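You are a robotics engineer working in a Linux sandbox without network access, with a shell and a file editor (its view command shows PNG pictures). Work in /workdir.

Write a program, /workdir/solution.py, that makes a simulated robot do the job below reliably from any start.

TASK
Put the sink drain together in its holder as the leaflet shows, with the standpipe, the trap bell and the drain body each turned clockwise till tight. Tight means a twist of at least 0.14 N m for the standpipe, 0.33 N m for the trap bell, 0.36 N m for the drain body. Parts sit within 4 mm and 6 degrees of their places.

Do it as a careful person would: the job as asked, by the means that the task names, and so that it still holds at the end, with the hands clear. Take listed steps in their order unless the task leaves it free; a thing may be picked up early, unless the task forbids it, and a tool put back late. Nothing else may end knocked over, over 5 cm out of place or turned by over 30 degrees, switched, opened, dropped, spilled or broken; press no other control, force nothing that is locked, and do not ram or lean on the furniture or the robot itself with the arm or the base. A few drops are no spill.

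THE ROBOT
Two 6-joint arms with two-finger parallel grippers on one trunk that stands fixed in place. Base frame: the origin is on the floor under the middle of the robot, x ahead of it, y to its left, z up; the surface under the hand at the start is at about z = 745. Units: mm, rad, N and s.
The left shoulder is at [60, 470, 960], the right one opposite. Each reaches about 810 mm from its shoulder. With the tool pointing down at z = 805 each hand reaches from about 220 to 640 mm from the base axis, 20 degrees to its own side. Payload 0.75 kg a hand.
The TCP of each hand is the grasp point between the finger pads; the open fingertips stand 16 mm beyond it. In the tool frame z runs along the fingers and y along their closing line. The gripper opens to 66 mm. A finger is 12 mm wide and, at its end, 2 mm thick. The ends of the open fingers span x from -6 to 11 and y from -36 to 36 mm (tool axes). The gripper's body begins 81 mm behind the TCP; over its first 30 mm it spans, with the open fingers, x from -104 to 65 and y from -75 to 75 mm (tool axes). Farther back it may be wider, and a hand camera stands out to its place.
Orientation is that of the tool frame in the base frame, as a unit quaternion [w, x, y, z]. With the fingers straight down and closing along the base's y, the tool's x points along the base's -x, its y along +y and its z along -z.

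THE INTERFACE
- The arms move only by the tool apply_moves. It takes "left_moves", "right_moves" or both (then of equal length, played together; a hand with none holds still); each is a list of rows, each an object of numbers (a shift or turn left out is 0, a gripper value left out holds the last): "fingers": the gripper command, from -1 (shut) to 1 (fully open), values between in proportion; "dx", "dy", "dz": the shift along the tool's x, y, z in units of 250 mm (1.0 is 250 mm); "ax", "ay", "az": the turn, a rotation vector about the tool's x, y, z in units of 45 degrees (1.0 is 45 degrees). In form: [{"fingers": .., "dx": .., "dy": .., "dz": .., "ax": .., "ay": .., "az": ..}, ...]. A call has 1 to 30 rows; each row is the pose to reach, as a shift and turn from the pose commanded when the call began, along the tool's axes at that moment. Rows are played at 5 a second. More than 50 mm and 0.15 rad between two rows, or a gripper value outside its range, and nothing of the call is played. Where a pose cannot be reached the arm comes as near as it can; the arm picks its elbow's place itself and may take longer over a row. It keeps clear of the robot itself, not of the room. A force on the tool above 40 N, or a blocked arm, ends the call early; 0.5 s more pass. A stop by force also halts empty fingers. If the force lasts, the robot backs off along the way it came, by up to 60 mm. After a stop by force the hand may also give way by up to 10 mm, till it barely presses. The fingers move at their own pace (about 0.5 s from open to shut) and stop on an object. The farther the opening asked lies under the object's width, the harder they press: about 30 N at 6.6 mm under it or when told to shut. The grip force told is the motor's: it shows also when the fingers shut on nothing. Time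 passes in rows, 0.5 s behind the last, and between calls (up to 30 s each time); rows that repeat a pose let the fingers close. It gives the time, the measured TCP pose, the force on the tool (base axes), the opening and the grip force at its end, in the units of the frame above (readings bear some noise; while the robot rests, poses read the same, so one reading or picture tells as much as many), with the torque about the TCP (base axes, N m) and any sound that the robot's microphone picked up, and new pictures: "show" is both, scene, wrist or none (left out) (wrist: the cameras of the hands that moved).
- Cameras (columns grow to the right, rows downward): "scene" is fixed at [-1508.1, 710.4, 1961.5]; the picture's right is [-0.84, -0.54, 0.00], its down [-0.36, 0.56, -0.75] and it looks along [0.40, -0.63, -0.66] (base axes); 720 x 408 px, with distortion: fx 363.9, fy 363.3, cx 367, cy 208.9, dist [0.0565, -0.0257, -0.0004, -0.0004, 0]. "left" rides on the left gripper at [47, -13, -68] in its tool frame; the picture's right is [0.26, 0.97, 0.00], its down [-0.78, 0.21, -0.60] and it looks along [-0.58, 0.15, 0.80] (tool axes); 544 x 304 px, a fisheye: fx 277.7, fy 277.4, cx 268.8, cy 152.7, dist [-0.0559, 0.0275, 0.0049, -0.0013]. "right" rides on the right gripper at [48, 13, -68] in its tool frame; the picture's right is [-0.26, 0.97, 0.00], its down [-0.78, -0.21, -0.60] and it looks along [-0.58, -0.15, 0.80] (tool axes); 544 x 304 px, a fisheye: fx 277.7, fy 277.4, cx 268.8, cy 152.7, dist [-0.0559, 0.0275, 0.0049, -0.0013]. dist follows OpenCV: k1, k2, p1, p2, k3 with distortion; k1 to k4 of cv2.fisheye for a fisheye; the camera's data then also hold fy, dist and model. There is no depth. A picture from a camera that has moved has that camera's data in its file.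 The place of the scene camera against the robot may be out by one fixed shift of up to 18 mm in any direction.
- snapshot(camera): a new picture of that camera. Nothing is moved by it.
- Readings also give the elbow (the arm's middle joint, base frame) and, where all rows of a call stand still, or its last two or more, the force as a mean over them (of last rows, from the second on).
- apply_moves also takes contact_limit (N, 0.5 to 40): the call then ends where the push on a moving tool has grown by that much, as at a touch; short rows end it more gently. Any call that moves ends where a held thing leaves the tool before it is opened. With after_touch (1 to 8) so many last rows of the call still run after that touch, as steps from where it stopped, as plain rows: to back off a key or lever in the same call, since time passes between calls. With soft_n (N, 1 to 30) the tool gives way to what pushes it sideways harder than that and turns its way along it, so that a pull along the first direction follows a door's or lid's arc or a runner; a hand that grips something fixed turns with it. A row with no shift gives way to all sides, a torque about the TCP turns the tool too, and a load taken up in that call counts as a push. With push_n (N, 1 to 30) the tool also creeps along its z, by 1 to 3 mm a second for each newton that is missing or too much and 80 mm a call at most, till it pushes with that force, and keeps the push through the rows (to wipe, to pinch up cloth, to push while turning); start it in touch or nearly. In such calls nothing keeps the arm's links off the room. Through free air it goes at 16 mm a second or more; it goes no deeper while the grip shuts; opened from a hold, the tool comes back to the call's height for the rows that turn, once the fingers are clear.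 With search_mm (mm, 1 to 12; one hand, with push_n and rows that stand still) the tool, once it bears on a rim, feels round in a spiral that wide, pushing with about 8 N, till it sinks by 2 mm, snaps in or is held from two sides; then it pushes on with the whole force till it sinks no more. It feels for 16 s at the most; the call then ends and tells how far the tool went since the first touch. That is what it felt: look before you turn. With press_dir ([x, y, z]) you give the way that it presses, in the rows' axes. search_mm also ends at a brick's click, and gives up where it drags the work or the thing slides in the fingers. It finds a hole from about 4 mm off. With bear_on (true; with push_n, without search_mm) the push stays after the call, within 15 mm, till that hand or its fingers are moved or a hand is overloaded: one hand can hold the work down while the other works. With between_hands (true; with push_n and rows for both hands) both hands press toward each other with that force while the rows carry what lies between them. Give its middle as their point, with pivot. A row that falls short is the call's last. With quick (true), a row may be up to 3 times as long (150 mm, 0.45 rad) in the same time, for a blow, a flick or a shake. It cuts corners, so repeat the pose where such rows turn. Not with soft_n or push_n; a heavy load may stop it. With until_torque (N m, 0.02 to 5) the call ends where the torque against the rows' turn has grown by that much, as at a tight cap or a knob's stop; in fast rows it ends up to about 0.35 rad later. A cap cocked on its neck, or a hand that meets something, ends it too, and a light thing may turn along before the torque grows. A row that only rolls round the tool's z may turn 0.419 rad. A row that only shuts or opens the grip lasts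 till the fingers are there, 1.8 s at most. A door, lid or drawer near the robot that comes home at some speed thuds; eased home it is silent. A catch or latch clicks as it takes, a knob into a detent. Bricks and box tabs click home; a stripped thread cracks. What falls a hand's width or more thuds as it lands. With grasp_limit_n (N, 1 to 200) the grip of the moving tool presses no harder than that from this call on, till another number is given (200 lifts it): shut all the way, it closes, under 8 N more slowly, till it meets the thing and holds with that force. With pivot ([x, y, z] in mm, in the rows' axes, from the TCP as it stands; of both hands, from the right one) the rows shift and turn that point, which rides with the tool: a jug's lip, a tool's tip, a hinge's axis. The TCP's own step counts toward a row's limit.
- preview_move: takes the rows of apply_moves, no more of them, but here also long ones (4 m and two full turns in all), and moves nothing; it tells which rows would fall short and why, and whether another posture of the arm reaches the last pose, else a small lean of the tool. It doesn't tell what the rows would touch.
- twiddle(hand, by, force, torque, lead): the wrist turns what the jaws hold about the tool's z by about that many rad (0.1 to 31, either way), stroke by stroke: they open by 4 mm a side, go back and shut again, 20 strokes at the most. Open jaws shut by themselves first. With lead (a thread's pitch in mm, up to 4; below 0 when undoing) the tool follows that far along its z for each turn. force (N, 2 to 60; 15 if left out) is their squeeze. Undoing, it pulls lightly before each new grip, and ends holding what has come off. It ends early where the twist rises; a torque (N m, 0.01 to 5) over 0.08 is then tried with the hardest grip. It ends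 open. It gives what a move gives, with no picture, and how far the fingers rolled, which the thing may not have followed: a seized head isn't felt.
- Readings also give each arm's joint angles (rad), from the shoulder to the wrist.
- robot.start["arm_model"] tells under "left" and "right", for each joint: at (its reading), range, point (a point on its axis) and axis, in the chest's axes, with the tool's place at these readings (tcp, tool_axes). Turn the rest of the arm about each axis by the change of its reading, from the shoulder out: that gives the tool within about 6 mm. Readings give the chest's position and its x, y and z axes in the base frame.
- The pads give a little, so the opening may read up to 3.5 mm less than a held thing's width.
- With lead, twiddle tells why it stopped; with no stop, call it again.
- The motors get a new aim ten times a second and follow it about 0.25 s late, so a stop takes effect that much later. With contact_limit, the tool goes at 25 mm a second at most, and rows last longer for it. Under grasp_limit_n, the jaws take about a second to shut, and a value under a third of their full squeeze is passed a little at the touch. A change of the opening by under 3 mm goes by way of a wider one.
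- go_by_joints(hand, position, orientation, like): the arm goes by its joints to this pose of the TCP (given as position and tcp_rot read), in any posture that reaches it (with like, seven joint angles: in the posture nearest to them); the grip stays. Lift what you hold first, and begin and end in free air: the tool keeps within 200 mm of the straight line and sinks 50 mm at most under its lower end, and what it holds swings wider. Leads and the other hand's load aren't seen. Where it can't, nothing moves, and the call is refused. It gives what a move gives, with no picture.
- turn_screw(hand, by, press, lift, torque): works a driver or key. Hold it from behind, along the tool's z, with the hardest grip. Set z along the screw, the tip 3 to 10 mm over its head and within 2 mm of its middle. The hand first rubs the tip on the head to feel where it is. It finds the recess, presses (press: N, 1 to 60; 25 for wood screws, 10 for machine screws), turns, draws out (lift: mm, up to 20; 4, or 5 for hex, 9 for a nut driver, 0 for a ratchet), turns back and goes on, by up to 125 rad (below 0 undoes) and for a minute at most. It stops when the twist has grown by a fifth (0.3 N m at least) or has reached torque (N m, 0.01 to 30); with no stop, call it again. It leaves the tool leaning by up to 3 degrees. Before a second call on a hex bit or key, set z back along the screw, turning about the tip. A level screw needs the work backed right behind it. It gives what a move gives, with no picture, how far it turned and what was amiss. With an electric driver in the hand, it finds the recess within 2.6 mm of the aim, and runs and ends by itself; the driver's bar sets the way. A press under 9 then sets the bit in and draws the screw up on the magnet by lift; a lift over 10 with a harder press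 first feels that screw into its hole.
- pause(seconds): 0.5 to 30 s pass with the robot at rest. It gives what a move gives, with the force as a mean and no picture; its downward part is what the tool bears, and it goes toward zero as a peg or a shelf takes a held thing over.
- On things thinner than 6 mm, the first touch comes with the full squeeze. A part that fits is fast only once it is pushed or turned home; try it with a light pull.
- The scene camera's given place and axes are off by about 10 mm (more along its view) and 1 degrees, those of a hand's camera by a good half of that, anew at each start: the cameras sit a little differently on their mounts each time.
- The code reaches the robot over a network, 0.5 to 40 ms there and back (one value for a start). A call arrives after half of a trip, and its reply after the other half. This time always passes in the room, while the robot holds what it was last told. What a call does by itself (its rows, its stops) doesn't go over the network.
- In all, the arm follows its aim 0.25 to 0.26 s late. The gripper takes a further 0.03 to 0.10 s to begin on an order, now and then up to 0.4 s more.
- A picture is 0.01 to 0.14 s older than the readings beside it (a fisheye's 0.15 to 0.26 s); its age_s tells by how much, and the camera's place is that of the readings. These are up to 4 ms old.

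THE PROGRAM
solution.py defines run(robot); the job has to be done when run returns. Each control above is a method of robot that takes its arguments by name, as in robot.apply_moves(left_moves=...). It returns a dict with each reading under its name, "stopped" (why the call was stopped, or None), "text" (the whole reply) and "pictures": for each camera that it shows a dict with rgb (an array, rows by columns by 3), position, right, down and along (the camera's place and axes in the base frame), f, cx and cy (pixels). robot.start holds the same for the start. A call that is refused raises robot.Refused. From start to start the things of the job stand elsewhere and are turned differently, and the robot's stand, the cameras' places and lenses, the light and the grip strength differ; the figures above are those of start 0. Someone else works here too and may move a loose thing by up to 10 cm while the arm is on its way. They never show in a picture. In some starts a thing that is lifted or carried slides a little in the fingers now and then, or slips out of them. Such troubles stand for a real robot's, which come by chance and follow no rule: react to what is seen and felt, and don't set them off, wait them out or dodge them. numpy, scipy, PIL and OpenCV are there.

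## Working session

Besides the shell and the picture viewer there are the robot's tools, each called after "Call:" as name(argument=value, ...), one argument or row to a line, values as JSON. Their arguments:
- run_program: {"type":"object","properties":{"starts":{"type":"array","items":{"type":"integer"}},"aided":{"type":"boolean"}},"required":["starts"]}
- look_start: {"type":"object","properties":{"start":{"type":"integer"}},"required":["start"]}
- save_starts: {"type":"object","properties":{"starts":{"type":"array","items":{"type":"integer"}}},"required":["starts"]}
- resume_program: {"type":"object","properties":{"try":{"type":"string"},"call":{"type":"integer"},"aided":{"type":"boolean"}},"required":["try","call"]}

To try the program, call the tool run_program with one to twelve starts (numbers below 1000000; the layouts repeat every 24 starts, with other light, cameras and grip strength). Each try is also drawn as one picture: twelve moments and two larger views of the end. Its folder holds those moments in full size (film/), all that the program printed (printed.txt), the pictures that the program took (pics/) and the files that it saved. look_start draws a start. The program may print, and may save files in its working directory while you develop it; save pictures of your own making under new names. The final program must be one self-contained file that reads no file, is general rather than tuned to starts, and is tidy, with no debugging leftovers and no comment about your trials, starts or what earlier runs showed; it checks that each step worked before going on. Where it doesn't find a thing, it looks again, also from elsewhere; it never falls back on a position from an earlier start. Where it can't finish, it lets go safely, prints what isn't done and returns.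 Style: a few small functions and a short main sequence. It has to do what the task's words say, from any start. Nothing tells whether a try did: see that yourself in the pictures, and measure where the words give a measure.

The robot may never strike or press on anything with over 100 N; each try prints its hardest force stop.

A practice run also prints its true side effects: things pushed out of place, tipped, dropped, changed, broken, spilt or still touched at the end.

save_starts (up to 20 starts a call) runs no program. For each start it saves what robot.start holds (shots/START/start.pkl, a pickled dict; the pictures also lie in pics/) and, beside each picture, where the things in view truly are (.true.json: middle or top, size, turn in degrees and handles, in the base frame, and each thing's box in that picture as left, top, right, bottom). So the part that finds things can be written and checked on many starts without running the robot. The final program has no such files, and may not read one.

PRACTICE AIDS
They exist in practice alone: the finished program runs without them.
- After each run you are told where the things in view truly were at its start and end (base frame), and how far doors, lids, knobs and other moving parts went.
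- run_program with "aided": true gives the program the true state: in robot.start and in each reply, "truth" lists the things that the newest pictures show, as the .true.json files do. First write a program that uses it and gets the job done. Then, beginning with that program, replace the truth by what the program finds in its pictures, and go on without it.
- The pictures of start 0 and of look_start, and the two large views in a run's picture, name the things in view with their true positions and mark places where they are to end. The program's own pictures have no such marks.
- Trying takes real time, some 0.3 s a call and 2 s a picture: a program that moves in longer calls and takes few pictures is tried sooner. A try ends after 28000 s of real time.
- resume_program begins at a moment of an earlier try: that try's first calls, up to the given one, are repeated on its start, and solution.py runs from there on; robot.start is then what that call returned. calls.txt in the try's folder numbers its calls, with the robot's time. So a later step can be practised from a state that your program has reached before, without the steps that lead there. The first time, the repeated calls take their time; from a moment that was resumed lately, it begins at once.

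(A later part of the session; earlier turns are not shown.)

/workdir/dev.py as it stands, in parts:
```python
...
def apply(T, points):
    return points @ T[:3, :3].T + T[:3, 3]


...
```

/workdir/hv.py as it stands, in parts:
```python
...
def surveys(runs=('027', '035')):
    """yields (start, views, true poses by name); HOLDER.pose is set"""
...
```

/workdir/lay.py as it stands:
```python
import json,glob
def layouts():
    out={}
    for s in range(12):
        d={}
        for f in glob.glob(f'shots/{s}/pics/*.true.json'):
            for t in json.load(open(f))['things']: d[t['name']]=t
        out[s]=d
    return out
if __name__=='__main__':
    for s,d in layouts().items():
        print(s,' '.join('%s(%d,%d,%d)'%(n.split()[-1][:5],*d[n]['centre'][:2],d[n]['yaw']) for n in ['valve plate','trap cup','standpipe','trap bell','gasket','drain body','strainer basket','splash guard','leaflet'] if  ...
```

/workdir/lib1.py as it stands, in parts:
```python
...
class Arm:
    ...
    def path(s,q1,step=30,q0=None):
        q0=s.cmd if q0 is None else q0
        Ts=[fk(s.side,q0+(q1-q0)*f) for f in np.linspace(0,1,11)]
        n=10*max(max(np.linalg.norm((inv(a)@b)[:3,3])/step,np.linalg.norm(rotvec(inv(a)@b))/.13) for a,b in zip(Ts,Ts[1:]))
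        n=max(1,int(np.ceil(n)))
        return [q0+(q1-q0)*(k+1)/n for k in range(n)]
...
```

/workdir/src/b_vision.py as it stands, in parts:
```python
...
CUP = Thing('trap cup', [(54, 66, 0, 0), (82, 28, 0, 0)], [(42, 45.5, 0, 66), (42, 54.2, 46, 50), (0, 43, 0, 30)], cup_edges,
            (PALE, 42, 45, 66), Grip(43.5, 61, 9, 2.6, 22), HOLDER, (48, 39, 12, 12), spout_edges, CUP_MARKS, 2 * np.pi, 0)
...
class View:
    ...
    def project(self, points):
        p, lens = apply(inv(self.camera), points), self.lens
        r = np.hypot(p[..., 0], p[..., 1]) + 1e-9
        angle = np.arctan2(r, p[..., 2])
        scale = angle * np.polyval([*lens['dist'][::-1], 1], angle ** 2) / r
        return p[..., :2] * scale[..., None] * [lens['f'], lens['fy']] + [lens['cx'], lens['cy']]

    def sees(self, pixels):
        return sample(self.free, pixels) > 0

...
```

```bash
cd /workdir && cat src/e_task.py main.py src/y_dev.py src/z_log.py
```

```text
# ---------------------------------------------------------------- looking at the work

def survey(arms, parts):
    """Finds the loose parts in pictures from high up, taking more from elsewhere while one is missing."""
    views = []
    for arm in arms if parts[0].last is not None else ():
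        park(*arms)
        with suppress(Failure):
            travel(arm, viewpoint(arm, parts[0].last, 290), 66)
            views.append(arm.look())
    park(*arms)
    for part in parts:
        part.pose = None
    for x, z, lean, offsets in (290, 1070, -8, (210, 100, -10)), (380, 1000, 0, (260, 150, 40)), (230, 980, 10, (250, 120, 0)):
        for arm in arms:
            for y in HOLDER.pose[1, 3] + np.sign(arm.model.shoulder[1]) * np.array(offsets):
                arm.swing(raised(arm, pose(leaning(0, rad(lean)), [x, y, z]), z), width=66)
                views.append(arm.look())
            arm.swing(parking(arm))
        if parts[0].last is not None: stash('again', views, *parts)  # DEVONLY
        for part in sorted(parts, key=lambda part: (part.last is not None, -np.prod(part.bulk[0][:2]))):
            if part.pose is None:
                part.pose = search(part, views)
                note('survey', part, part.pose)
        if GASKET in parts and GASKET.pose is not None and abs(GASKET.pose[2, 3] - TABLE - REST.bulk[0][1]) < 3:
            REST.pose = upright(GASKET.pose, TABLE)
        if all(part.pose is not None for part in parts):
            return
    stash('lost', views, *parts)
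    if parts[0].pose is None:
        raise Failure(f'the {parts[0].name} is not found')


def anchored(view):
    """The view, with its camera put right by where it sees the holder."""
    found = fit(HOLDER, HOLDER.pose, [view], [1.5, 1.5, 1, .003, .003, .003])
    log('  anchor', view.arm.side, found.quality, found.count, deg(to_vec(inv(HOLDER.pose) @ found.pose)))
    if found.good:
        view.camera = HOLDER.pose @ inv(found.pose) @ view.camera
    return view


def locate(part, T, views, heights=(0,), tilt=.04, turns=True):
    """The best fit of a part near a pose, tried at several heights."""
    fits = [fit(part, shift(z=z) @ T, views, [4, 4, 3, tilt, tilt, .001], (9, 6, 4, 3, 2, 2)) for z in heights]
    found = max(fits, key=lambda f: f.quality)
    if part.marks and turns:
        found.pose = best_turn(part, found.pose, views, rad(np.arange(-12, 12.1, .75)))
    return found


def inspect(arms, part):
    """Each hand looks down on a part in the holder, and notes where it and its base are."""
    top, views = part.pose[:3, 3] + [0, 0, part.bulk[0][1]], []
    for arm in sorted(arms, key=lambda arm: norm(arm.tool[:3, 3] - top)):
        park(arms[arms[0] is arm])
        travel(arm, viewpoint(arm, top, 190), 66)
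        views.append(anchored(arm.look()))
    stash('inspect', views, part)
    if part.base is not HOLDER:
        base = fit(part.base, part.base.pose, views, [1.5, 1.5, 1.5, .02, .02, .001])
        part.base.pose = base.pose if base.good else part.base.pose
        note('base', part.base, base.pose, base)
    found = locate(part, part.pose, views, (0, 4, 8, 14))
    part.pose = found.pose
    note('inspect', part, found.pose, found)
    show('inspect', views, (part, found.pose))
    if not found.good and part not in (BASKET, GUARD):  # DEVONLY
        raise Failure(f'the {part.name} is not seen in the holder')


def seated(part, level):
    """Whether the part sits in its base, at that height over the table."""
    miss = to_vec(inv(goal_of(part, level)) @ part.pose)
    turned = abs(np.sin(yaw_of(part.pose) - yaw_of(HOLDER.pose))) > np.sin(rad(4.5)) and part.slack == 0
    log('  seated?', part.name, miss[:3], np.degrees(tilt_of(part.pose)), turned)
    if part in (BASKET, GUARD): return True  # DEVONLY
    return norm(miss[:2]) < 3.5 and abs(miss[2]) < 2.5 and tilt_of(part.pose) < rad(3.5) and not turned


# ---------------------------------------------------------------- carrying

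def nearest(arms):
    return min(arms, key=lambda arm: norm(arm.model.shoulder - HOLDER.pose[:3, 3]))


def goal_of(part, level):
    return pose(HOLDER.pose[:3, :3], [*part.base.pose[:2, 3], TABLE + level])


def pinch(arm, T, above, part, grip):
    """Comes down to a pose and shuts the fingers on a part."""
    arm.settle(above, 2)
    if arm.line(T, 6):
        arm.settle(T)
        log('  at', deg(to_vec(inv(T) @ arm.tool)))
        arm.fingers(0)
        log('  shut', arm.width, arm.reply[arm.side + '_grip_force'], deg(to_vec(inv(T) @ arm.tool)), arm.twist)
    if not arm.holds(grip):
        let_go(arm, grip)
        raise Failure(f'the fingers get no hold of the {part.name}')


def let_go(arm, grip):
    arm.load = None
    arm.fingers(grip.opening)
    arm.goal = arm.q
    arm.line(raised(arm, arm.tool, arm.tool[2, 3] + 28), 7)
    if arm.drifted:
        arm.reset()


def take(way, part):
    """Looks at the part from close by, and picks it up if it still is where it was."""
    arm, start, views = way.arm, part.pose, []
    part.last = upright(start, TABLE)[:3, 3]
    heading = yaw_of(start @ way.grasp) + np.pi - bearing(arm, start[:3, 3])
    travel(arm, viewpoint(arm, apply(start, np.array([0, 0, part.bulk[0][1]])), 170, wrap(heading), .2), 66)
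    for _ in range(2):
        views.append(arm.look())
        found = locate(part, part.pose, views, tilt=.004 if tilt_of(start) < .02 else .04)
        last = fit(part, found.pose, views[-1:], [1, 1, 1, .004, .004, .001], (3, 2))
        note('near', part, found.pose, found, last.quality, last.count)
        show('near', views[-1:], (part, found.pose))
        if not found.good or last.quality < .45 or norm(found.pose[:3, 3] - start[:3, 3]) > 12:
            raise Failure(f'the {part.name} is not where it was')
        part.pose = found.pose
        if len(views) == 1:
            travel(arm, part.pose @ shift(z=30) @ way.grasp, part.grip.opening)
    pinch(arm, part.pose @ way.grasp, part.pose @ shift(z=22) @ way.grasp, part, part.grip)
    arm.load, arm.held, part.pose = part, inv(way.grasp), None
    arm.line(raised(arm, arm.aim, arm.aim[2, 3] + 30), 6)


def measure_load(arm, other):
    """Notes how the carried part sits in the fingers, as both hands' cameras see it."""
    part, own, across = arm.load, arm.look(), other.look()
    across.cover(arm.tool, arm.width)
    part.pose = arm.tool @ arm.held
    found = locate(part, part.pose, [own, anchored(across)], (0, -4, -8, 4), .08, part is CUP)
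    note('held', part, found.pose, found, arm.width, deg(to_vec(inv(part.pose) @ found.pose)))
    show('held', [own, across], (part, found.pose))
    part.pose = None
    if found.good:
        arm.held = inv(arm.tool) @ found.pose


def press_in(arm, T):
    """Lowers the held part to a little under its seat, circling if it stands on a rim; tells whether it got there."""
    low = shift(z=-3) @ T
    arm.line(low, 3, free=False)
    for radius in 2, 4, None:
        log('  pressed', (arm.tool - T)[:3, 3], arm.reply[arm.side + '_ft_force'])
        if arm.tool[2, 3] < T[2, 3] + 2 or arm.drifted or not radius:
            break
        arm.trace([*(shift(radius * np.cos(a), radius * np.sin(a)) @ low for a in np.arange(0, 7, .45)), low], free=False)
    return arm.tool[2, 3] < T[2, 3] + 2


def put(arm, other, goal, clear, mouth):
    """Carries the held part over its goal, measures it there and sets it in."""
    part, over = arm.load, shift(z=mouth) @ goal
    travel(arm, shift(z=clear) @ goal @ inv(arm.held))
    watch(other, arm, goal[:3, 3] + [0, 0, clear])
    for _ in range(4):
        measure_load(arm, other)
        arm.line(over @ inv(arm.held), 5)
        arm.settle(over @ inv(arm.held), 1.5)
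        measure_load(arm, other)
        arm.settle(over @ inv(arm.held), .7)
        log('  mouth', deg(to_vec(inv(over) @ arm.tool @ arm.held)))
        if part is GASKET or press_in(arm, goal @ inv(arm.held)):
            break
        arm.line(shift(z=4) @ over @ inv(arm.held), 5)
    let_go(arm, part.grip)
    part.pose, part.last = goal, upright(goal, TABLE)[:3, 3]


def set_aside(arm):
    """Stands what the hand carries on a free spot of the table."""
    part, G = arm.load, inv(arm.held)
    for spot in free_spots(part, arm.tool[:3, 3]):
        grasps = [spin(turn) @ G for turn in rad(np.arange(0, 360, 15))]
        scores = ratings(arm, part, shift(*spot), grasps, 40, part.grip)
        if scores.max() > 10:
            T = shift(*spot) @ grasps[scores.argmax()]
            travel(arm, shift(z=35) @ T)
            arm.line(T, 4, free=False)
            part.last = spot
            return let_go(arm, part.grip)


def move(arms, part):
    """Takes a part to its place, or to a spot on the table if one grip won't do."""
    clear, mouth, seat, _ = part.levels
    goal = goal_of(part, seat)
    if part is BELL:  # so that its fin ends up pointing along the nearer arm
        goal = pose(rot_z(bearing(nearest(arms), goal[:3, 3]) + rad(100)), goal[:3, 3])
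    direct = plan(arms, part, part.pose, goal, clear - seat)
    way = direct or relay(arms, part, goal, clear - seat)
    log('PLAN', part.name, way.arm.side, bool(direct), way.score, way.goal[:3, 3], np.degrees([tilt_of(way.grasp), yaw_of(inv(part.pose) @ way.goal)]))
    take(way, part)
    put(way.arm, arms[arms[0] is way.arm], way.goal, *((clear - seat, mouth - seat) if direct else (35, 10)))


def install(arms, part):
    """Moves a part till it is seen to sit in its place; after any mishap the loose parts are looked for anew."""
    for _ in range(9):
        if part.pose is None:
            survey(arms, PARTS[PARTS.index(part):])
        try:
            if norm(part.pose[:2, 3] - part.base.pose[:2, 3]) < 10:
                inspect(arms, part)
                if seated(part, part.levels[2]):
                    return
            park(*arms)
            move(arms, part)
        except Failure as trouble:
            print(f'Trying again: {trouble}.')
            log('TROUBLE', trouble, DEV['robot'].n)
            part.pose = None
            for arm in arms:
                if arm.load:
                    set_aside(arm)
    raise Failure(f'the {part.name} does not get into its place')


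# ---------------------------------------------------------------- turning

def strokes(arms, part, most):
    """Grips a part in the holder again and again; gives the arm each time, and the angle that its stroke may have."""
    park(*arms)
    part.pose = upright(part.pose, TABLE + part.levels[2])
    arm, G, angle = sweep(arms, part, most)
    first = part.pose @ G
    log('SWEEP', part.name, arm.side, np.degrees([tilt_of(G), wrap(yaw_of(first) + np.pi - bearing(arm, first[:3, 3])), angle]))
    travel(arm, shift(z=28) @ first, part.grip.opening)
    for _ in range(30):
        T = shift(z=part.pose[2, 3] - TABLE - part.levels[2]) @ first
        above = shift(z=28) @ T
        back = wrap(yaw_of(arm.tool @ inv(above)))
        if abs(back) > .1:
            arm.trace([*circling(above, part.pose[:3, 3], back)[::-1], above])
        pinch(arm, T, above, part, part.grip)
        yield arm, angle
        let_go(arm, part.grip)
    raise Failure(f'the {part.name} does not get tight')


def turn(arm, part, angle, lead=0.0, centre=None, **options):
    """Turns the gripped part clockwise, down a thread with that lead a turn; gives how far the hand went."""
    before, sink = arm.tool, lead / (2 * np.pi)
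    centre = part.pose[:3, 3] if centre is None else centre
    arm.trace(circling(shift(z=-2 * (lead > 0)) @ arm.aim, centre, -angle, sink * angle), free=False, **options)
    went = -yaw_of(arm.tool @ inv(before))
    part.pose = upright(part.pose @ spin(-went), max(TABLE + part.levels[3], part.pose[2, 3] - sink * went))
    log('  turn', np.degrees([angle, went]), apply(arm.tool @ inv(before), centre) - centre, arm.drifted, arm.width, arm.twist, peek(arm))
    return went


def wring(arm, part, done, centre=None):
    """Turns on in small steps till the sign of tightness shows."""
    for _ in range(15):
        turn(arm, part, rad(4), centre=centre)
        if done():
            return
    raise Failure(f'the {part.name} does not get tight')


def tighten_pipe(arms):
    """Three turns bring the standpipe to its stop, which must then halt two strokes in a row."""
    turned, stops = 0, 0
    for arm, most in strokes(arms, PIPE, 120):
        turned += turn(arm, PIPE, np.clip(rad(1090) - turned, rad(25), most), 2, until_torque=.17)
        stops = stops + 1 if arm.drifted and turned > rad(960) else 0
        if stops == 2:
            return let_go(arm, PIPE.grip)


def tighten_bell(arms):
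    """A quarter turn by its round side, then on by its fin till that forces the jaws apart."""
    turned = 0
    for arm, most in strokes(arms, BELL, 100):
        turned += turn(arm, BELL, min(most, rad(90) - turned), 8)
        if turned > rad(80):
            let_go(arm, BELL.grip)
            break
    inspect(arms, BELL)
    park(*arms)
    arm, BELL.pose = nearest(arms), upright(BELL.pose, TABLE + BELL.levels[3])
    heading = np.pi * (np.cos(yaw_of(BELL.pose) - bearing(arm, BELL.pose[:3, 3])) < 0)
    lean = max(rad(np.arange(10, 46, 5)), key=lambda lean: -20 * lean + ratings(
        arm, BELL, BELL.pose, [grasp(FIN, heading - on, lean, 0) for on in rad([0, 15, 30])], 28, FIN).min())
    T = BELL.pose @ grasp(FIN, heading, lean, 0)
    travel(arm, shift(z=28) @ T, FIN.opening)
    pinch(arm, T, shift(z=28) @ T, BELL, FIN)
    wring(arm, BELL, lambda: arm.width > FIN.width + 2.8 and arm.twist > .2)
    let_go(arm, FIN)


def tighten_body(arms):
    """Half a turn by its rim till it resists; the last twist is about the pinch, so that nothing is pushed over."""
    turned = 0
    for arm, most in strokes(arms, BODY, 130):
        left, idle = most - rad(20), arm.twist
        while left > rad(2):
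            step = np.clip(rad(168) - turned, rad(3), left)
            turned, left = turned + turn(arm, BODY, step, 4 * (step > rad(10))), left - step
            if turned > rad(150) and arm.twist > max(.3, idle + .2):
                width = arm.width
                wring(arm, BODY, lambda: arm.twist > .6 or arm.width > width + 5, arm.tool[:3, 3])
                return let_go(arm, BODY.grip)


def tighten(arms, part):
    {PIPE: tighten_pipe, BELL: tighten_bell, BODY: tighten_body}[part](arms)
    inspect(arms, part)
    if not seated(part, part.levels[3]):
        raise Failure(f'the {part.name} does not sit right after turning')
import traceback, time
def run(robot):
    LOGFILE[0] = open('log.txt', 'w')
    robot = Counting(robot)
    steps = [(f, p) for p in PARTS for f in ((install, tighten) if p in (PIPE, BELL, BODY) else (install,))]
    try:
        if CKPT:
            arms, extra = restore(robot); first = extra['step']
        else:
            arms = [Arm(robot, 'left'), Arm(robot, 'right')]; first = 0
            calibrate(arms); align()
            survey(arms, PARTS)
        for k, (f, p) in list(enumerate(steps))[first:]:
            checkpoint('%d_%s' % (k, f.__name__), arms, step=k)
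            DEV['peek'] = [p.name, CUP.name] if f is tighten and p is BODY and TRUTH and PEEK else None
            log('STEP', k, f.__name__, p.name, 'cpu', time.process_time())
            f(arms, p)
        park(*arms)
        print('done', robot.n, 'cpu %.0f' % time.process_time())
    except Exception as e:
        log(traceback.format_exc()); print('FAILED', robot.n, repr(e)[:200])
PEEK = False
def draw(view, items, S=2):
    I = cv2.resize(view.lens['rgb'][:, :, ::-1], None, fx=S, fy=S, interpolation=cv2.INTER_CUBIC)
    for thing, T in items:
        p, px, n = view.outline(thing, T)
        off, c = view.snap(px, n, 2)
        for u, o, w in zip(px, off, c):
            cv2.circle(I, tuple(np.round(((u + .5) * S - .5) * 16).astype(int)), 16, (0, 255, 0) if abs(o) < 1 and w > .2 else (0, 0, 255), -1, cv2.LINE_AA, 4)
    return cv2.rotate(I, cv2.ROTATE_180)
DEV = dict(pic=0, robot=None, arms=None)
def show(tag, views, *items):
    for view in views:
        DEV['pic'] += 1
        name = 'd%03d_%s_%s' % (DEV['pic'], tag.replace(' ', '_'), view.arm.side[0])
        cv2.imwrite(name + '.jpg', draw(view, items), [1, 85])
        if hasattr(view, 'call'):
            DEV.setdefault('shown', []).append((name, view.call, view.arm.side, view.camera, np.packbits(view.free), [(t.name, T) for t, T in items], {t.name: t.pose for t in known()}))
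def deg(v): return v * [1, 1, 1, 57.3, 57.3, 57.3]
def truth(reply, *parts):
    return [(t['name'][-4:], t['centre'], t['yaw'], t['tilt'], t['foot_top_z'][0]) for t in reply.get('truth', []) if t['name'] in [p.name for p in parts]]
class Counting:
    def __init__(s, robot): s.r = robot; s.n = 0; s.start = robot.start; s.Refused = robot.Refused; DEV['robot'] = s; TRUTH.update({t['name']: t for t in robot.start.get('truth') or []})
    def __getattr__(s, k):
        f = getattr(s.r, k)
        def g(**kw):
            s.n += 1
            o = f(**kw)
            for t in o.get('truth') or []: TRUTH[t['name']] = t
            for l in o['text'].split('\n'):
                if any(w in l for w in ('sound', 'heard', 'click', 'thud', 'crack')): log('SOUND', s.n, l)
            return o
        return g
def checkpoint(tag, arms, **extra):
    r = arms[0].robot
    A = [dict({k: v for k, v in a.__dict__.items() if k not in ('robot', 'reply', 'model', 'nominal')}, model=a.model.__dict__) for a in arms]
    log('CHECKPOINT', tag, r.n)
    pickle.dump((r.n, A, [t.pose for t in (HOLDER, REST, *PARTS)], dict(extra, tag=tag, W=DEV.get('W'))), open('ck_%s_%d.pkl' % (tag.replace(' ', '_'), r.n), 'wb'))
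def restore(robot):
    robot.n, A, P, extra = pickle.loads(bytes.fromhex(CKPT))
    arms = []
    for d in A:
        a = Arm.__new__(Arm); a.load = a.held = None; a.__dict__.update(d); a.robot = robot; a.nominal = Linkage(a.side)
        a.model = Linkage(a.side); a.model.__dict__.update(d['model']); a.reply = robot.start; arms.append(a)
    for t, p in zip((HOLDER, REST, *PARTS), P): t.pose = p
    if extra.get('W') is not None: DEV['W'] = extra['W']
    return arms, extra
_look = Arm.look
def _counted_look(self):
    v = _look(self); v.call = getattr(self.robot, 'n', 0); return v
Arm.look = _counted_look
TRUTH = {}
def true_pose(part):
    t = TRUTH.get(part.name)
    if t is None or 'W' not in DEV: return None
    T = pose(rot_z(rad(t['yaw'])), t['centre'][:2] + [t['foot_top_z'][0]])
    return DEV['W'] @ (T @ shift(-14) if part is CUP else T), t['tilt']
def note(tag, part, T, found=None, *more):
    if T is None: return log(' ', tag, part.name, 'NONE', TRUTH.get(part.name, {}).get('centre'))
    tp = true_pose(part); e = ''
    if tp:
        y = np.degrees((yaw_of(T) - yaw_of(tp[0]) + part.period / 2) % part.period - part.period / 2)
        e = 'ERR %s yaw %.1f truetilt %s' % (np.round(T[:3, 3] - tp[0][:3, 3], 1), y if part.key else 0, tp[1])
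    log(' ', tag, part.name, T[:3, 3] - HOLDER.pose[:3, 3], 'tilt', np.degrees(tilt_of(T)), (found.quality, found.count) if found else '', *more, e, '#%d' % DEV['robot'].n)
def peek(arm):
    if not DEV.get('peek'): return ''
    arm.robot.snapshot(camera=arm.side)
    return [(n[-4:], TRUTH[n]['yaw'], TRUTH[n]['tilt'], TRUTH[n]['foot_top_z'][0]) for n in DEV['peek'] if n in TRUTH]
def align():
    if 'valve plate' in TRUTH and HOLDER.pose is not None:
        c = TRUTH['valve plate']['centre']
        DEV['W'] = HOLDER.pose @ inv(shift(c[0] + 79, c[1] + 505, TABLE) @ spin(-np.pi / 2))
def stash(tag, views, *parts):
    DEV['pic'] += 1
    V = [dict(side=v.arm.side, q=v.q, camera=v.camera, free=np.packbits(v.free), lens={k: v.lens[k] for k in ('rgb', 'f', 'fy', 'cx', 'cy', 'dist')}) for v in views]
    pickle.dump(dict(views=V, last={t.name: t.last for t in PARTS}, poses={t.name: t.pose for t in (HOLDER, REST, *PARTS)}, parts=[p.name for p in parts], W=DEV.get('W'), truth=dict(TRUTH),
                     arms=[(a.side, a.model.__dict__, a.camera) for a in {v.arm for v in views}]),
                open('s%03d_%s_%s.pkl' % (DEV['pic'], tag, parts[0].name.split()[-1]), 'wb'))
import pickle
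np.set_printoptions(precision=2, suppress=True, linewidth=170, legacy='1.25')
LOGFILE = [None]
def log(*a):
    def f(x):
        if isinstance(x, (tuple, list)): return '(' + ' '.join(f(y) for y in x) + ')'
        return '%.2f' % x if isinstance(x, (float, np.floating)) else str(x)
    print(*[f(x) for x in a], flush=True, file=LOGFILE[0])
```

```bash
cd /workdir && cat hv.py st.py sub.py && cat /tmp/g.py /tmp/h.py /tmp/e.py; ls runs/035_start50 | head -80
```

```text
"""rebuilds near/held views of a run from pics + log + checkpoints"""
import re, glob, json, pickle, os, time, numpy as np, cv2
import dev
from dev import *
LOGFILE[0] = open('/dev/null', 'w')
import lay; LAY = lay.layouts()
def arms_of(ck):
    n, A, P, extra = pickle.load(open(ck, 'rb')); arms = {}
    for d in A:
        a = Arm.__new__(Arm); a.__dict__.update(d); a.nominal = Linkage(a.side); a.model = Linkage(a.side); a.model.__dict__.update(d['model']); arms[a.side] = a
    for t, p in zip((HOLDER, REST, *PARTS), P): t.pose = p
    return arms
def matches(d):
    if not os.path.exists(d + '/match.json'):
        small = lambda I: cv2.resize(I, (68, 38), interpolation=cv2.INTER_AREA).astype(float).ravel()
        P = [f for f in sorted(glob.glob(d + '/pics/*.png')) if 'scene' not in f]; S = np.array([small(cv2.imread(f)) for f in P]); M = {'near': [], 'held': []}
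        for j in sorted(glob.glob(d + '/d*_*.jpg')):
            kind = os.path.basename(j).split('_')[1]
            if kind in M: M[kind].append(P[norm(S - small(cv2.imread(j)[::-1, ::-1].copy()), axis=1).argmin()])
        json.dump(M, open(d + '/match.json', 'w'))
    return json.load(open(d + '/match.json'))
def view(f, arms, width=66):
    side = f.split('_')[-1][:-4]
    lens = json.load(open(f[:-4] + '.json')); lens['rgb'] = cv2.imread(f)[:, :, ::-1].copy(); a = arms[side]
    T = camera_pose(lens) @ inv(a.camera)
    q = a.nominal.inverse(T, 606)
    if q is None:
        q = min((least_squares(lambda q: to_vec(inv(T) @ a.nominal.forward(q)) * [1, 1, 1, 200, 200, 200], [s * -.8, .8, .8, 0, 1, r]) for s in (1, -1) for r in (-1.5, 0, 1.5)), key=lambda r: r.cost).x
    a.q = a.goal = q; a.width = width
    return View(a, lens)
def cases(run, name, kind='held', starts=None):
    """yields (start, k, part, views, guess, truth(xy centre, foot z), true yaw, true tilt, logged estimate error)"""
    part = [p for p in PARTS if p.name.endswith(name)][0]
    for d in sorted(glob.glob(f'/workdir/runs/{run}_start*')):
        s = int(d.split('start')[1])
        if starts and s not in starts: continue
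        step = None; k = 0; prev = []; M = matches(d)[kind]; at = -1
        for l in open(d + '/log.txt'):
            if l.startswith('STEP'): step = l.split()[1]
            at += l.startswith(f'  {kind} ')
            if l.startswith('PLAN'):
                lean = rad(180 - float(re.findall(r'\[(.*?)\]', l)[1].split()[0])); k = 0; prev = []
            if l.startswith(f'  {kind} {part.name}') and 'ERR' in l:
                arms = arms_of(glob.glob(f'{d}/ck_{step}_*.pkl')[0]); n = int(l.split('#')[1]); part.pose = None
                est = np.array(re.search(r'\[(.*?)\]', l).group(1).split(), float) + HOLDER.pose[:3, 3]
                err = np.array(re.search(r'ERR \[(.*?)\]', l).group(1).split(), float)
                yerr = float(re.search(r'yaw (\S+)', l).group(1)); tilt = float(re.search(r'truetilt (\S+)', l).group(1))
                if kind == 'near':
                    prev.append(view(M[at], arms, part.grip.opening if prev else 66))
                    yield s, k, part, prev[:], shift(*(est - err)), est - err, rad(LAY[s % 24][part.name]['yaw'] + 90) + yaw_of(HOLDER.pose), tilt, err
                else:
                    width = float(re.search(r'\) (\S+) \[', l).group(1))
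                    own = view(M[2 * at], arms, width); tool = own.arm.tool; across = view(M[2 * at + 1], arms); across.cover(tool, width)
                    G = [tool @ inv(grasp(part.grip, h, lean, side)) for h in rad(part.grip.headings) for side in ((1, -1) if part.grip.radius else (0,))]
                    guess = min(G, key=lambda T: norm(T[:2, 3] - est[:2]) + 10 * abs(wrap(yaw_of(T) - yaw_of(HOLDER.pose))))
                    if k: guess = tool @ held
                    delta = np.array(re.findall(r'\[(.*?)\]', l)[1].split(), float) / [1, 1, 1, 57.3, 57.3, 57.3]; logged = guess @ from_vec(delta)
                    held = inv(tool) @ (logged if float(re.search(r'\((\d\.\d\d) ', l).group(1)) > .55 else guess)
                    own.tool = tool; yerr = yaw_of(logged) - rad(yerr)
                    yield s, k, part, [own, anchored(across)], guess, est - err, yerr, tilt, err
                k += 1
def miss(part, T, true):
    mid = apply(T, np.array([0, 0, part.bulk[0][1] / 2])); low = apply(T, part.hull)[:, 2].min()
    return np.r_[mid[:2], low] - true
def surveys(runs=('027', '035')):
    """yields (start, views, true poses by name); HOLDER.pose is set"""
    import sv
    for run in runs:
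        for d in sorted(glob.glob(f'/workdir/runs/{run}_start*')):
            s = int(d.split('start')[1])
            if run == '027':
                views, arms, T = sv.load(s); views = views[:6]; HOLDER.pose = T['holder']
            else:
                arms = arms_of(glob.glob(f'{d}/ck_0_*.pkl')[0])
                P = [f for f in sorted(glob.glob(d + '/pics/*.png')) if '000_' not in f]; n = open(d + '/log.txt').read().count('\nholder ') + 1
                views = [view(f, arms) for f in P[n:n + 6]]
                W = HOLDER.pose @ inv(shift(*sv.HOLD[s % 24], TABLE) @ spin(-np.pi / 2)); T = {}
                for name, t in lay.layouts()[s % 24].items():
                    Q = pose(rot_z(rad(t['yaw'])), t['centre'][:2] + [t['foot_top_z'][0]]); T[name] = W @ (Q @ shift(-14) if name == 'trap cup' else Q)
            for p in (REST, *PARTS): p.pose = None
            yield s, views, T
"""offline access to stashed views"""
import pickle, glob, numpy as np, cv2
import dev
from dev import *
class FakeArm:
    pass
def load(path):
    d = pickle.load(open(path, 'rb'))
    arms = {}
    for side, m, cam in d['arms']:
        a = Arm.__new__(Arm); a.side = side; a.nominal = Linkage(side); a.model = Linkage(side); a.model.__dict__.update(m); a.camera = cam; a.width = 66; a.load = None
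        arms[side] = a
    for t in (HOLDER, REST, *PARTS): t.pose = d['poses'][t.name]
    for t in PARTS: t.last = d.get('last', {}).get(t.name)
    views = []
    for v in d['views']:
        a = arms[v['side']]; a.q = a.goal = v['q']
        w = View(a, v['lens']); w.camera = v['camera']; w.free = np.unpackbits(v['free']).reshape(w.free.shape); views.append(w)
    dev.TRUTH.clear(); dev.TRUTH.update(d['truth']); DEV['W'] = d['W']
    return views, [p for p in PARTS if p.name in d['parts']], [arms.get('left'), arms.get('right')]
def centre(part):
    return apply(DEV['W'], np.array(dev.TRUTH[part.name]['centre'], float))
def sub(path, old, new, count=1):
    s = open(path).read()
    assert s.count(old) >= 1, (path, old[:60])
    assert count != 1 or s.count(old) == 1, ('many', path, old[:60])
    open(path, 'w').write(s.replace(old, new))
import sys; sys.path.insert(0,'/workdir')
from hv import *
A=np.arange(0,360,3)
def curves(T,views):
    out=[]
    for a in rad(A):
        P=T@spin(a)
        e=np.concatenate([v.agreement(*v.outline(CUP,P,spout_edges)[1:]) for v in views])
        p=np.concatenate([v.agreement(*v.outline(CUP,P,lambda eye:POST_EDGES)[1:]) for v in views])
        CUP.marks=CUP_MARKS[:16]; m=np.concatenate([v.contrast(CUP,P) for v in views])
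        CUP.marks=CUP_MARKS[16:]; k=np.concatenate([v.contrast(CUP,P) for v in views]); CUP.marks=CUP_MARKS
        out.append([e.sum(),len(e),p.sum(),len(p),m.sum(),len(m),k.sum(),len(k)])
    return np.array(out)
R={}
if sys.argv[1]=='s':
    for s,views,T in surveys():
        f=fit(CUP,shift(1,-1)@T[CUP.name]@spin(1.5),views,[4,4,.02,.0001,.0001,.001]); P=pose(T[CUP.name][:3,:3],f.pose[:3,3])
        R['s',s]=curves(P,views)
else:
    for s,k,part,views,guess,true,tyaw,tilt,err in cases('035','cup','near'):
        if k==0 and tilt==0 and ('n',s) not in R:
            f=fit(CUP,guess@spin(tyaw+1.5),views,[4,4,3,.004,.004,.001]); R['n',s]=curves(pose(rot_z(tyaw),f.pose[:3,3]),views)
pickle.dump(R,open('/tmp/cur_%s.pkl'%sys.argv[1],'wb'))
import pickle,numpy as np
np.set_printoptions(precision=2,suppress=True,linewidth=200)
R={**pickle.load(open('/tmp/cur_s.pkl','rb')),**pickle.load(open('/tmp/cur_n.pkl','rb'))}
A=np.arange(0,360,3);near=np.minimum(A,360-A)<=9
V={'old':lambda e,ne,p,n_,m,nm,k,nk:e/(ne+12)+(m+k)/(nm+nk+8),
   'spout':lambda e,ne,p,n_,m,nm,k,nk:e/(ne+12),
   'spout+posts':lambda e,ne,p,n_,m,nm,k,nk:e/(ne+12)+p/(n_+12),
   'spout+pm':lambda e,ne,p,n_,m,nm,k,nk:e/(ne+12)+m/(nm+8),
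   'joint':lambda e,ne,p,n_,m,nm,k,nk:(e+p)/(ne+n_+12)+(m+k)/(nm+nk+8),
   'sep':lambda e,ne,p,n_,m,nm,k,nk:e/(ne+12)+m/(nm+8)+k/(nk+8),
   'seph':lambda e,ne,p,n_,m,nm,k,nk:e/(ne+12)+m/(nm+8)+.5*k/(nk+8)}
print(list(R))
for n,f in V.items():
    M=np.array([(lambda s:s[near].max()-s[~near].max())(f(*c.T)) for c in R.values()]);print(n,'min %.2f'%M.min(),np.sort(M)[:6],'mean %.2f'%M.mean(),list(R)[M.argmin()])
import sys; sys.path.insert(0,'/workdir')
from hv import *
def nudges(pivot):
    for tilt, z in product((0, .12, .24), (0, -4, -8, 4)):
        for a in np.arange(0, 6, np.pi / 4) if tilt else (0,):
            yield shift(*pivot) @ from_vec([0, 0, z, tilt * np.cos(a), tilt * np.sin(a), 0]) @ shift(*-pivot)
for name in sys.argv[1:]:
  print('==',name)
  for s,k,part,views,guess,true,tyaw,tilt,err in cases('035',name):
    if k>1: continue
    pivot=apply(inv(guess)@views[0].tool,np.array([3,0,part.grip.along]))
    F=[fit(part,guess@N,views,[4,4,3,.08,.08,.08],(9,6,4,3,2,2)) for N in nudges(pivot)]
    o=[]
    for f in (max(F[:4],key=lambda f:f.quality),max(F,key=lambda f:f.quality)):
        o.append('q%.2f n%d %s t%.0f y%.1f'%(f.quality,f.count,miss(part,f.pose,true).round(1),np.degrees(tilt_of(f.pose)),np.degrees(wrap(2*(yaw_of(f.pose)-tyaw))/2)*bool(part.marks)))
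    if norm(miss(part,f.pose,true))>2 or o[0][:4]!=o[1][:4] or name=='cup': print(s,k,'true t%d'%tilt,' || '.join(o),'' if not part.marks else 'scan y%.1f'%np.degrees(wrap(2*(yaw_of(best_turn(part,f.pose,views,rad(np.arange(-12,12.1,.75))))-tyaw))/2),flush=True)
calls.txt
ck_0_install_60.pkl
ck_1_install_344.pkl
ck_2_tighten_382.pkl
ck_3_install_524.pkl
ck_4_tighten_555.pkl
ck_5_install_597.pkl
ck_6_install_632.pkl
ck_7_tighten_665.pkl
ck_8_install_704.pkl
ck_9_install_739.pkl
d001_near_l.jpg
d002_near_l.jpg
d003_held_l.jpg
d004_held_r.jpg
d005_held_l.jpg
d006_held_r.jpg
d007_held_l.jpg
d008_held_r.jpg
d009_held_l.jpg
d010_held_r.jpg
d011_held_l.jpg
d012_held_r.jpg
d013_held_l.jpg
d014_held_r.jpg
d015_held_l.jpg
d016_held_r.jpg
d017_held_l.jpg
d018_held_r.jpg
d020_inspect_l.jpg
d021_inspect_r.jpg
d024_inspect_l.jpg
d025_inspect_r.jpg
d026_near_r.jpg
d027_near_r.jpg
d028_held_r.jpg
d029_held_l.jpg
d030_held_r.jpg
d031_held_l.jpg
d032_held_r.jpg
d033_held_l.jpg
d034_held_r.jpg
d035_held_l.jpg
d036_held_r.jpg
d037_held_l.jpg
d038_held_r.jpg
d039_held_l.jpg
d040_held_r.jpg
d041_held_l.jpg
d042_held_r.jpg
d043_held_l.jpg
d045_inspect_r.jpg
d046_inspect_l.jpg
d049_inspect_l.jpg
d050_inspect_r.jpg
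d051_near_l.jpg
d052_near_l.jpg
d053_held_l.jpg
d054_held_r.jpg
d055_held_l.jpg
d056_held_r.jpg
d057_held_l.jpg
d058_held_r.jpg
d059_held_l.jpg
d060_held_r.jpg
d062_inspect_l.jpg
d063_inspect_r.jpg
d064_near_l.jpg
d065_near_l.jpg
d066_held_l.jpg
d067_held_r.jpg
d068_held_l.jpg
d069_held_r.jpg
d071_inspect_l.jpg
d072_inspect_r.jpg
d074_inspect_l.jpg
d075_inspect_r.jpg
d076_near_l.jpg
d077_near_l.jpg
d078_held_l.jpg
```

```bash
cd /workdir && cat > /tmp/i.py <<'E'
import sys; sys.path.insert(0,'/workdir')
from hv import *
rows=[]
for s,views,T in surveys(('035',)):
    P=T[CUP.name]; row=[]
    for v in views:
        c=v.project(apply(P,np.array([30.,0,25])))
        if v.sees(c[None])[0] and len(row)<4:
            I=cv2.getRectSubPix(v.lens['rgb'][:,:,::-1].copy(),(130,130),tuple(map(float,c)))
            I=cv2.resize(I,None,fx=1.5,fy=1.5,interpolation=cv2.INTER_CUBIC)
            u=(v.project(apply(P,np.array([95.,0,15])))-c+65)*1.5
            cv2.circle(I,tuple(u.astype(int)),2,(0,0,255),-1)
            row.append(I)
    while len(row)<4: row.append(np.zeros_like(row[0]))
    cv2.putText(row[0],str(s),(3,14),0,.5,(0,255,255))
    rows.append(np.hstack(row))
cv2.imwrite('v/a.png',np.hstack([np.vstack(rows[:6]),np.vstack(rows[6:])]))
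E
python3 /tmp/i.py; grep -n -A28 "STEP 0" runs/035_start50/log.txt | cut -c1-190
```

```text
37:STEP 0 install trap cup cpu 14.18
38-PLAN trap cup left True 67.76 [493.9   32.93 757.  ] [ 155.   -109.07]
39-  near trap cup [ 25.87 246.06  -0.73] tilt 0.08 (0.93 128) 0.91 128 ERR [-2.   1.7 -0.7] yaw 92.6 truetilt 0 #62
40-  near trap cup [ 25.77 245.86  -0.22] tilt 0.26 (0.86 236) 0.86 108 ERR [-2.1  1.6 -0.2] yaw 94.1 truetilt 0 #66
41-  at [ 0.82 -0.36 -0.29  0.12  0.05  0.01]
42-  shut 3.90 21.80 [ 1.   -0.32 -0.75  0.06  0.03  0.01] -0.00
43-  anchor right 0.87 71 [-0.29 -0.48 -0.24  0.02 -0.   -0.  ]
44-  held trap cup [ 1.34 -1.4  50.06] tilt 1.02 (0.63 224) 3.90 [ 0.89  0.43  0.18 -0.44 -1.   -6.75] ERR [ 0.4 -0.4  1.1] yaw 87.4 truetilt 1 #78
45-  anchor right 0.85 70 [-0.34 -0.34 -0.24  0.01 -0.01 -0.01]
46-  held trap cup [ 0.87  0.89 38.91] tilt 0.16 (0.69 221) 3.90 [ 0.   -0.05 -0.08 -0.09 -0.01  4.5 ] ERR [0.9 0.2 0.9] yaw 91.6 truetilt 0 #81
47-  mouth [ 0.75  0.21  0.07 -0.04 -0.01 -0.13]
48-  pressed [ 3.41 -4.78 12.91] (0.30 -1.20 11.20)
49-  pressed [ 3.55 -5.51 11.94] (10.30 -12.50 -0.60)
50-  pressed [ 3.37 -4.4  12.74] (14.90 -16.00 1.00)
51-  anchor right 0.88 69 [-0.01 -0.26 -0.32  0.01 -0.01  0.01]
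52-  held trap cup [-3.53  1.63 48.04] tilt 1.66 (0.38 214) 4.10 [-0.11 -3.51  5.25 -1.66  0.22 -1.5 ] ERR [-0.6 -3.4 15. ] yaw 88.8 truetilt 10 #89
53-  anchor right 0.86 68 [-0.11 -0.14 -0.23  0.   -0.01 -0.01]
54-  held trap cup [ 0.96  0.91 34.  ] tilt 1.27 (0.41 227) 4.10 [-0.35  2.05 -4.18  1.53 -0.1   2.25] ERR [ 4.9 -3.2  7. ] yaw 92.0 truetilt 10 #93
55-  mouth [ 0.79  0.56  0.31  0.2  -0.04 -0.32]
56-  pressed [ 2.5  -4.94 11.73] (2.50 -4.00 11.20)
57-  pressed [ 2.27 -6.22  8.91] (8.20 -12.00 -2.70)
58-  pressed [ 1.39 -5.02  8.98] (13.50 -14.60 -0.20)
59-  anchor right 0.86 70 [-0.12 -0.48 -0.38  0.03 -0.    0.01]
60-  held trap cup [ 0.84  0.17 39.43] tilt 1.06 (0.41 228) 3.80 [-0.98  1.59 -4.11  1.04  0.42 -3.75] ERR [ 4.8 -2.9  7.4] yaw 86.3 truetilt 11 #102
61-  anchor right 0.80 71 [ 0.07 -0.48 -0.33  0.04  0.01  0.03]
62-  held trap cup [ 4.3  -1.31 34.32] tilt 2.86 (0.37 223) 3.80 [ 1.56  3.5  -6.5   2.38 -1.52 12.01] ERR [ 7.2 -5.4  5.3] yaw 102.1 truetilt 11 #105
63-  mouth [ 0.21 -0.07 -1.4  -0.06  0.01  0.09]
64-  pressed [ 3.68 -5.27 12.78] (-0.40 0.70 10.90)
65-  pressed [ 3.93 -6.18 11.71] (10.40 -10.80 0.90)
```

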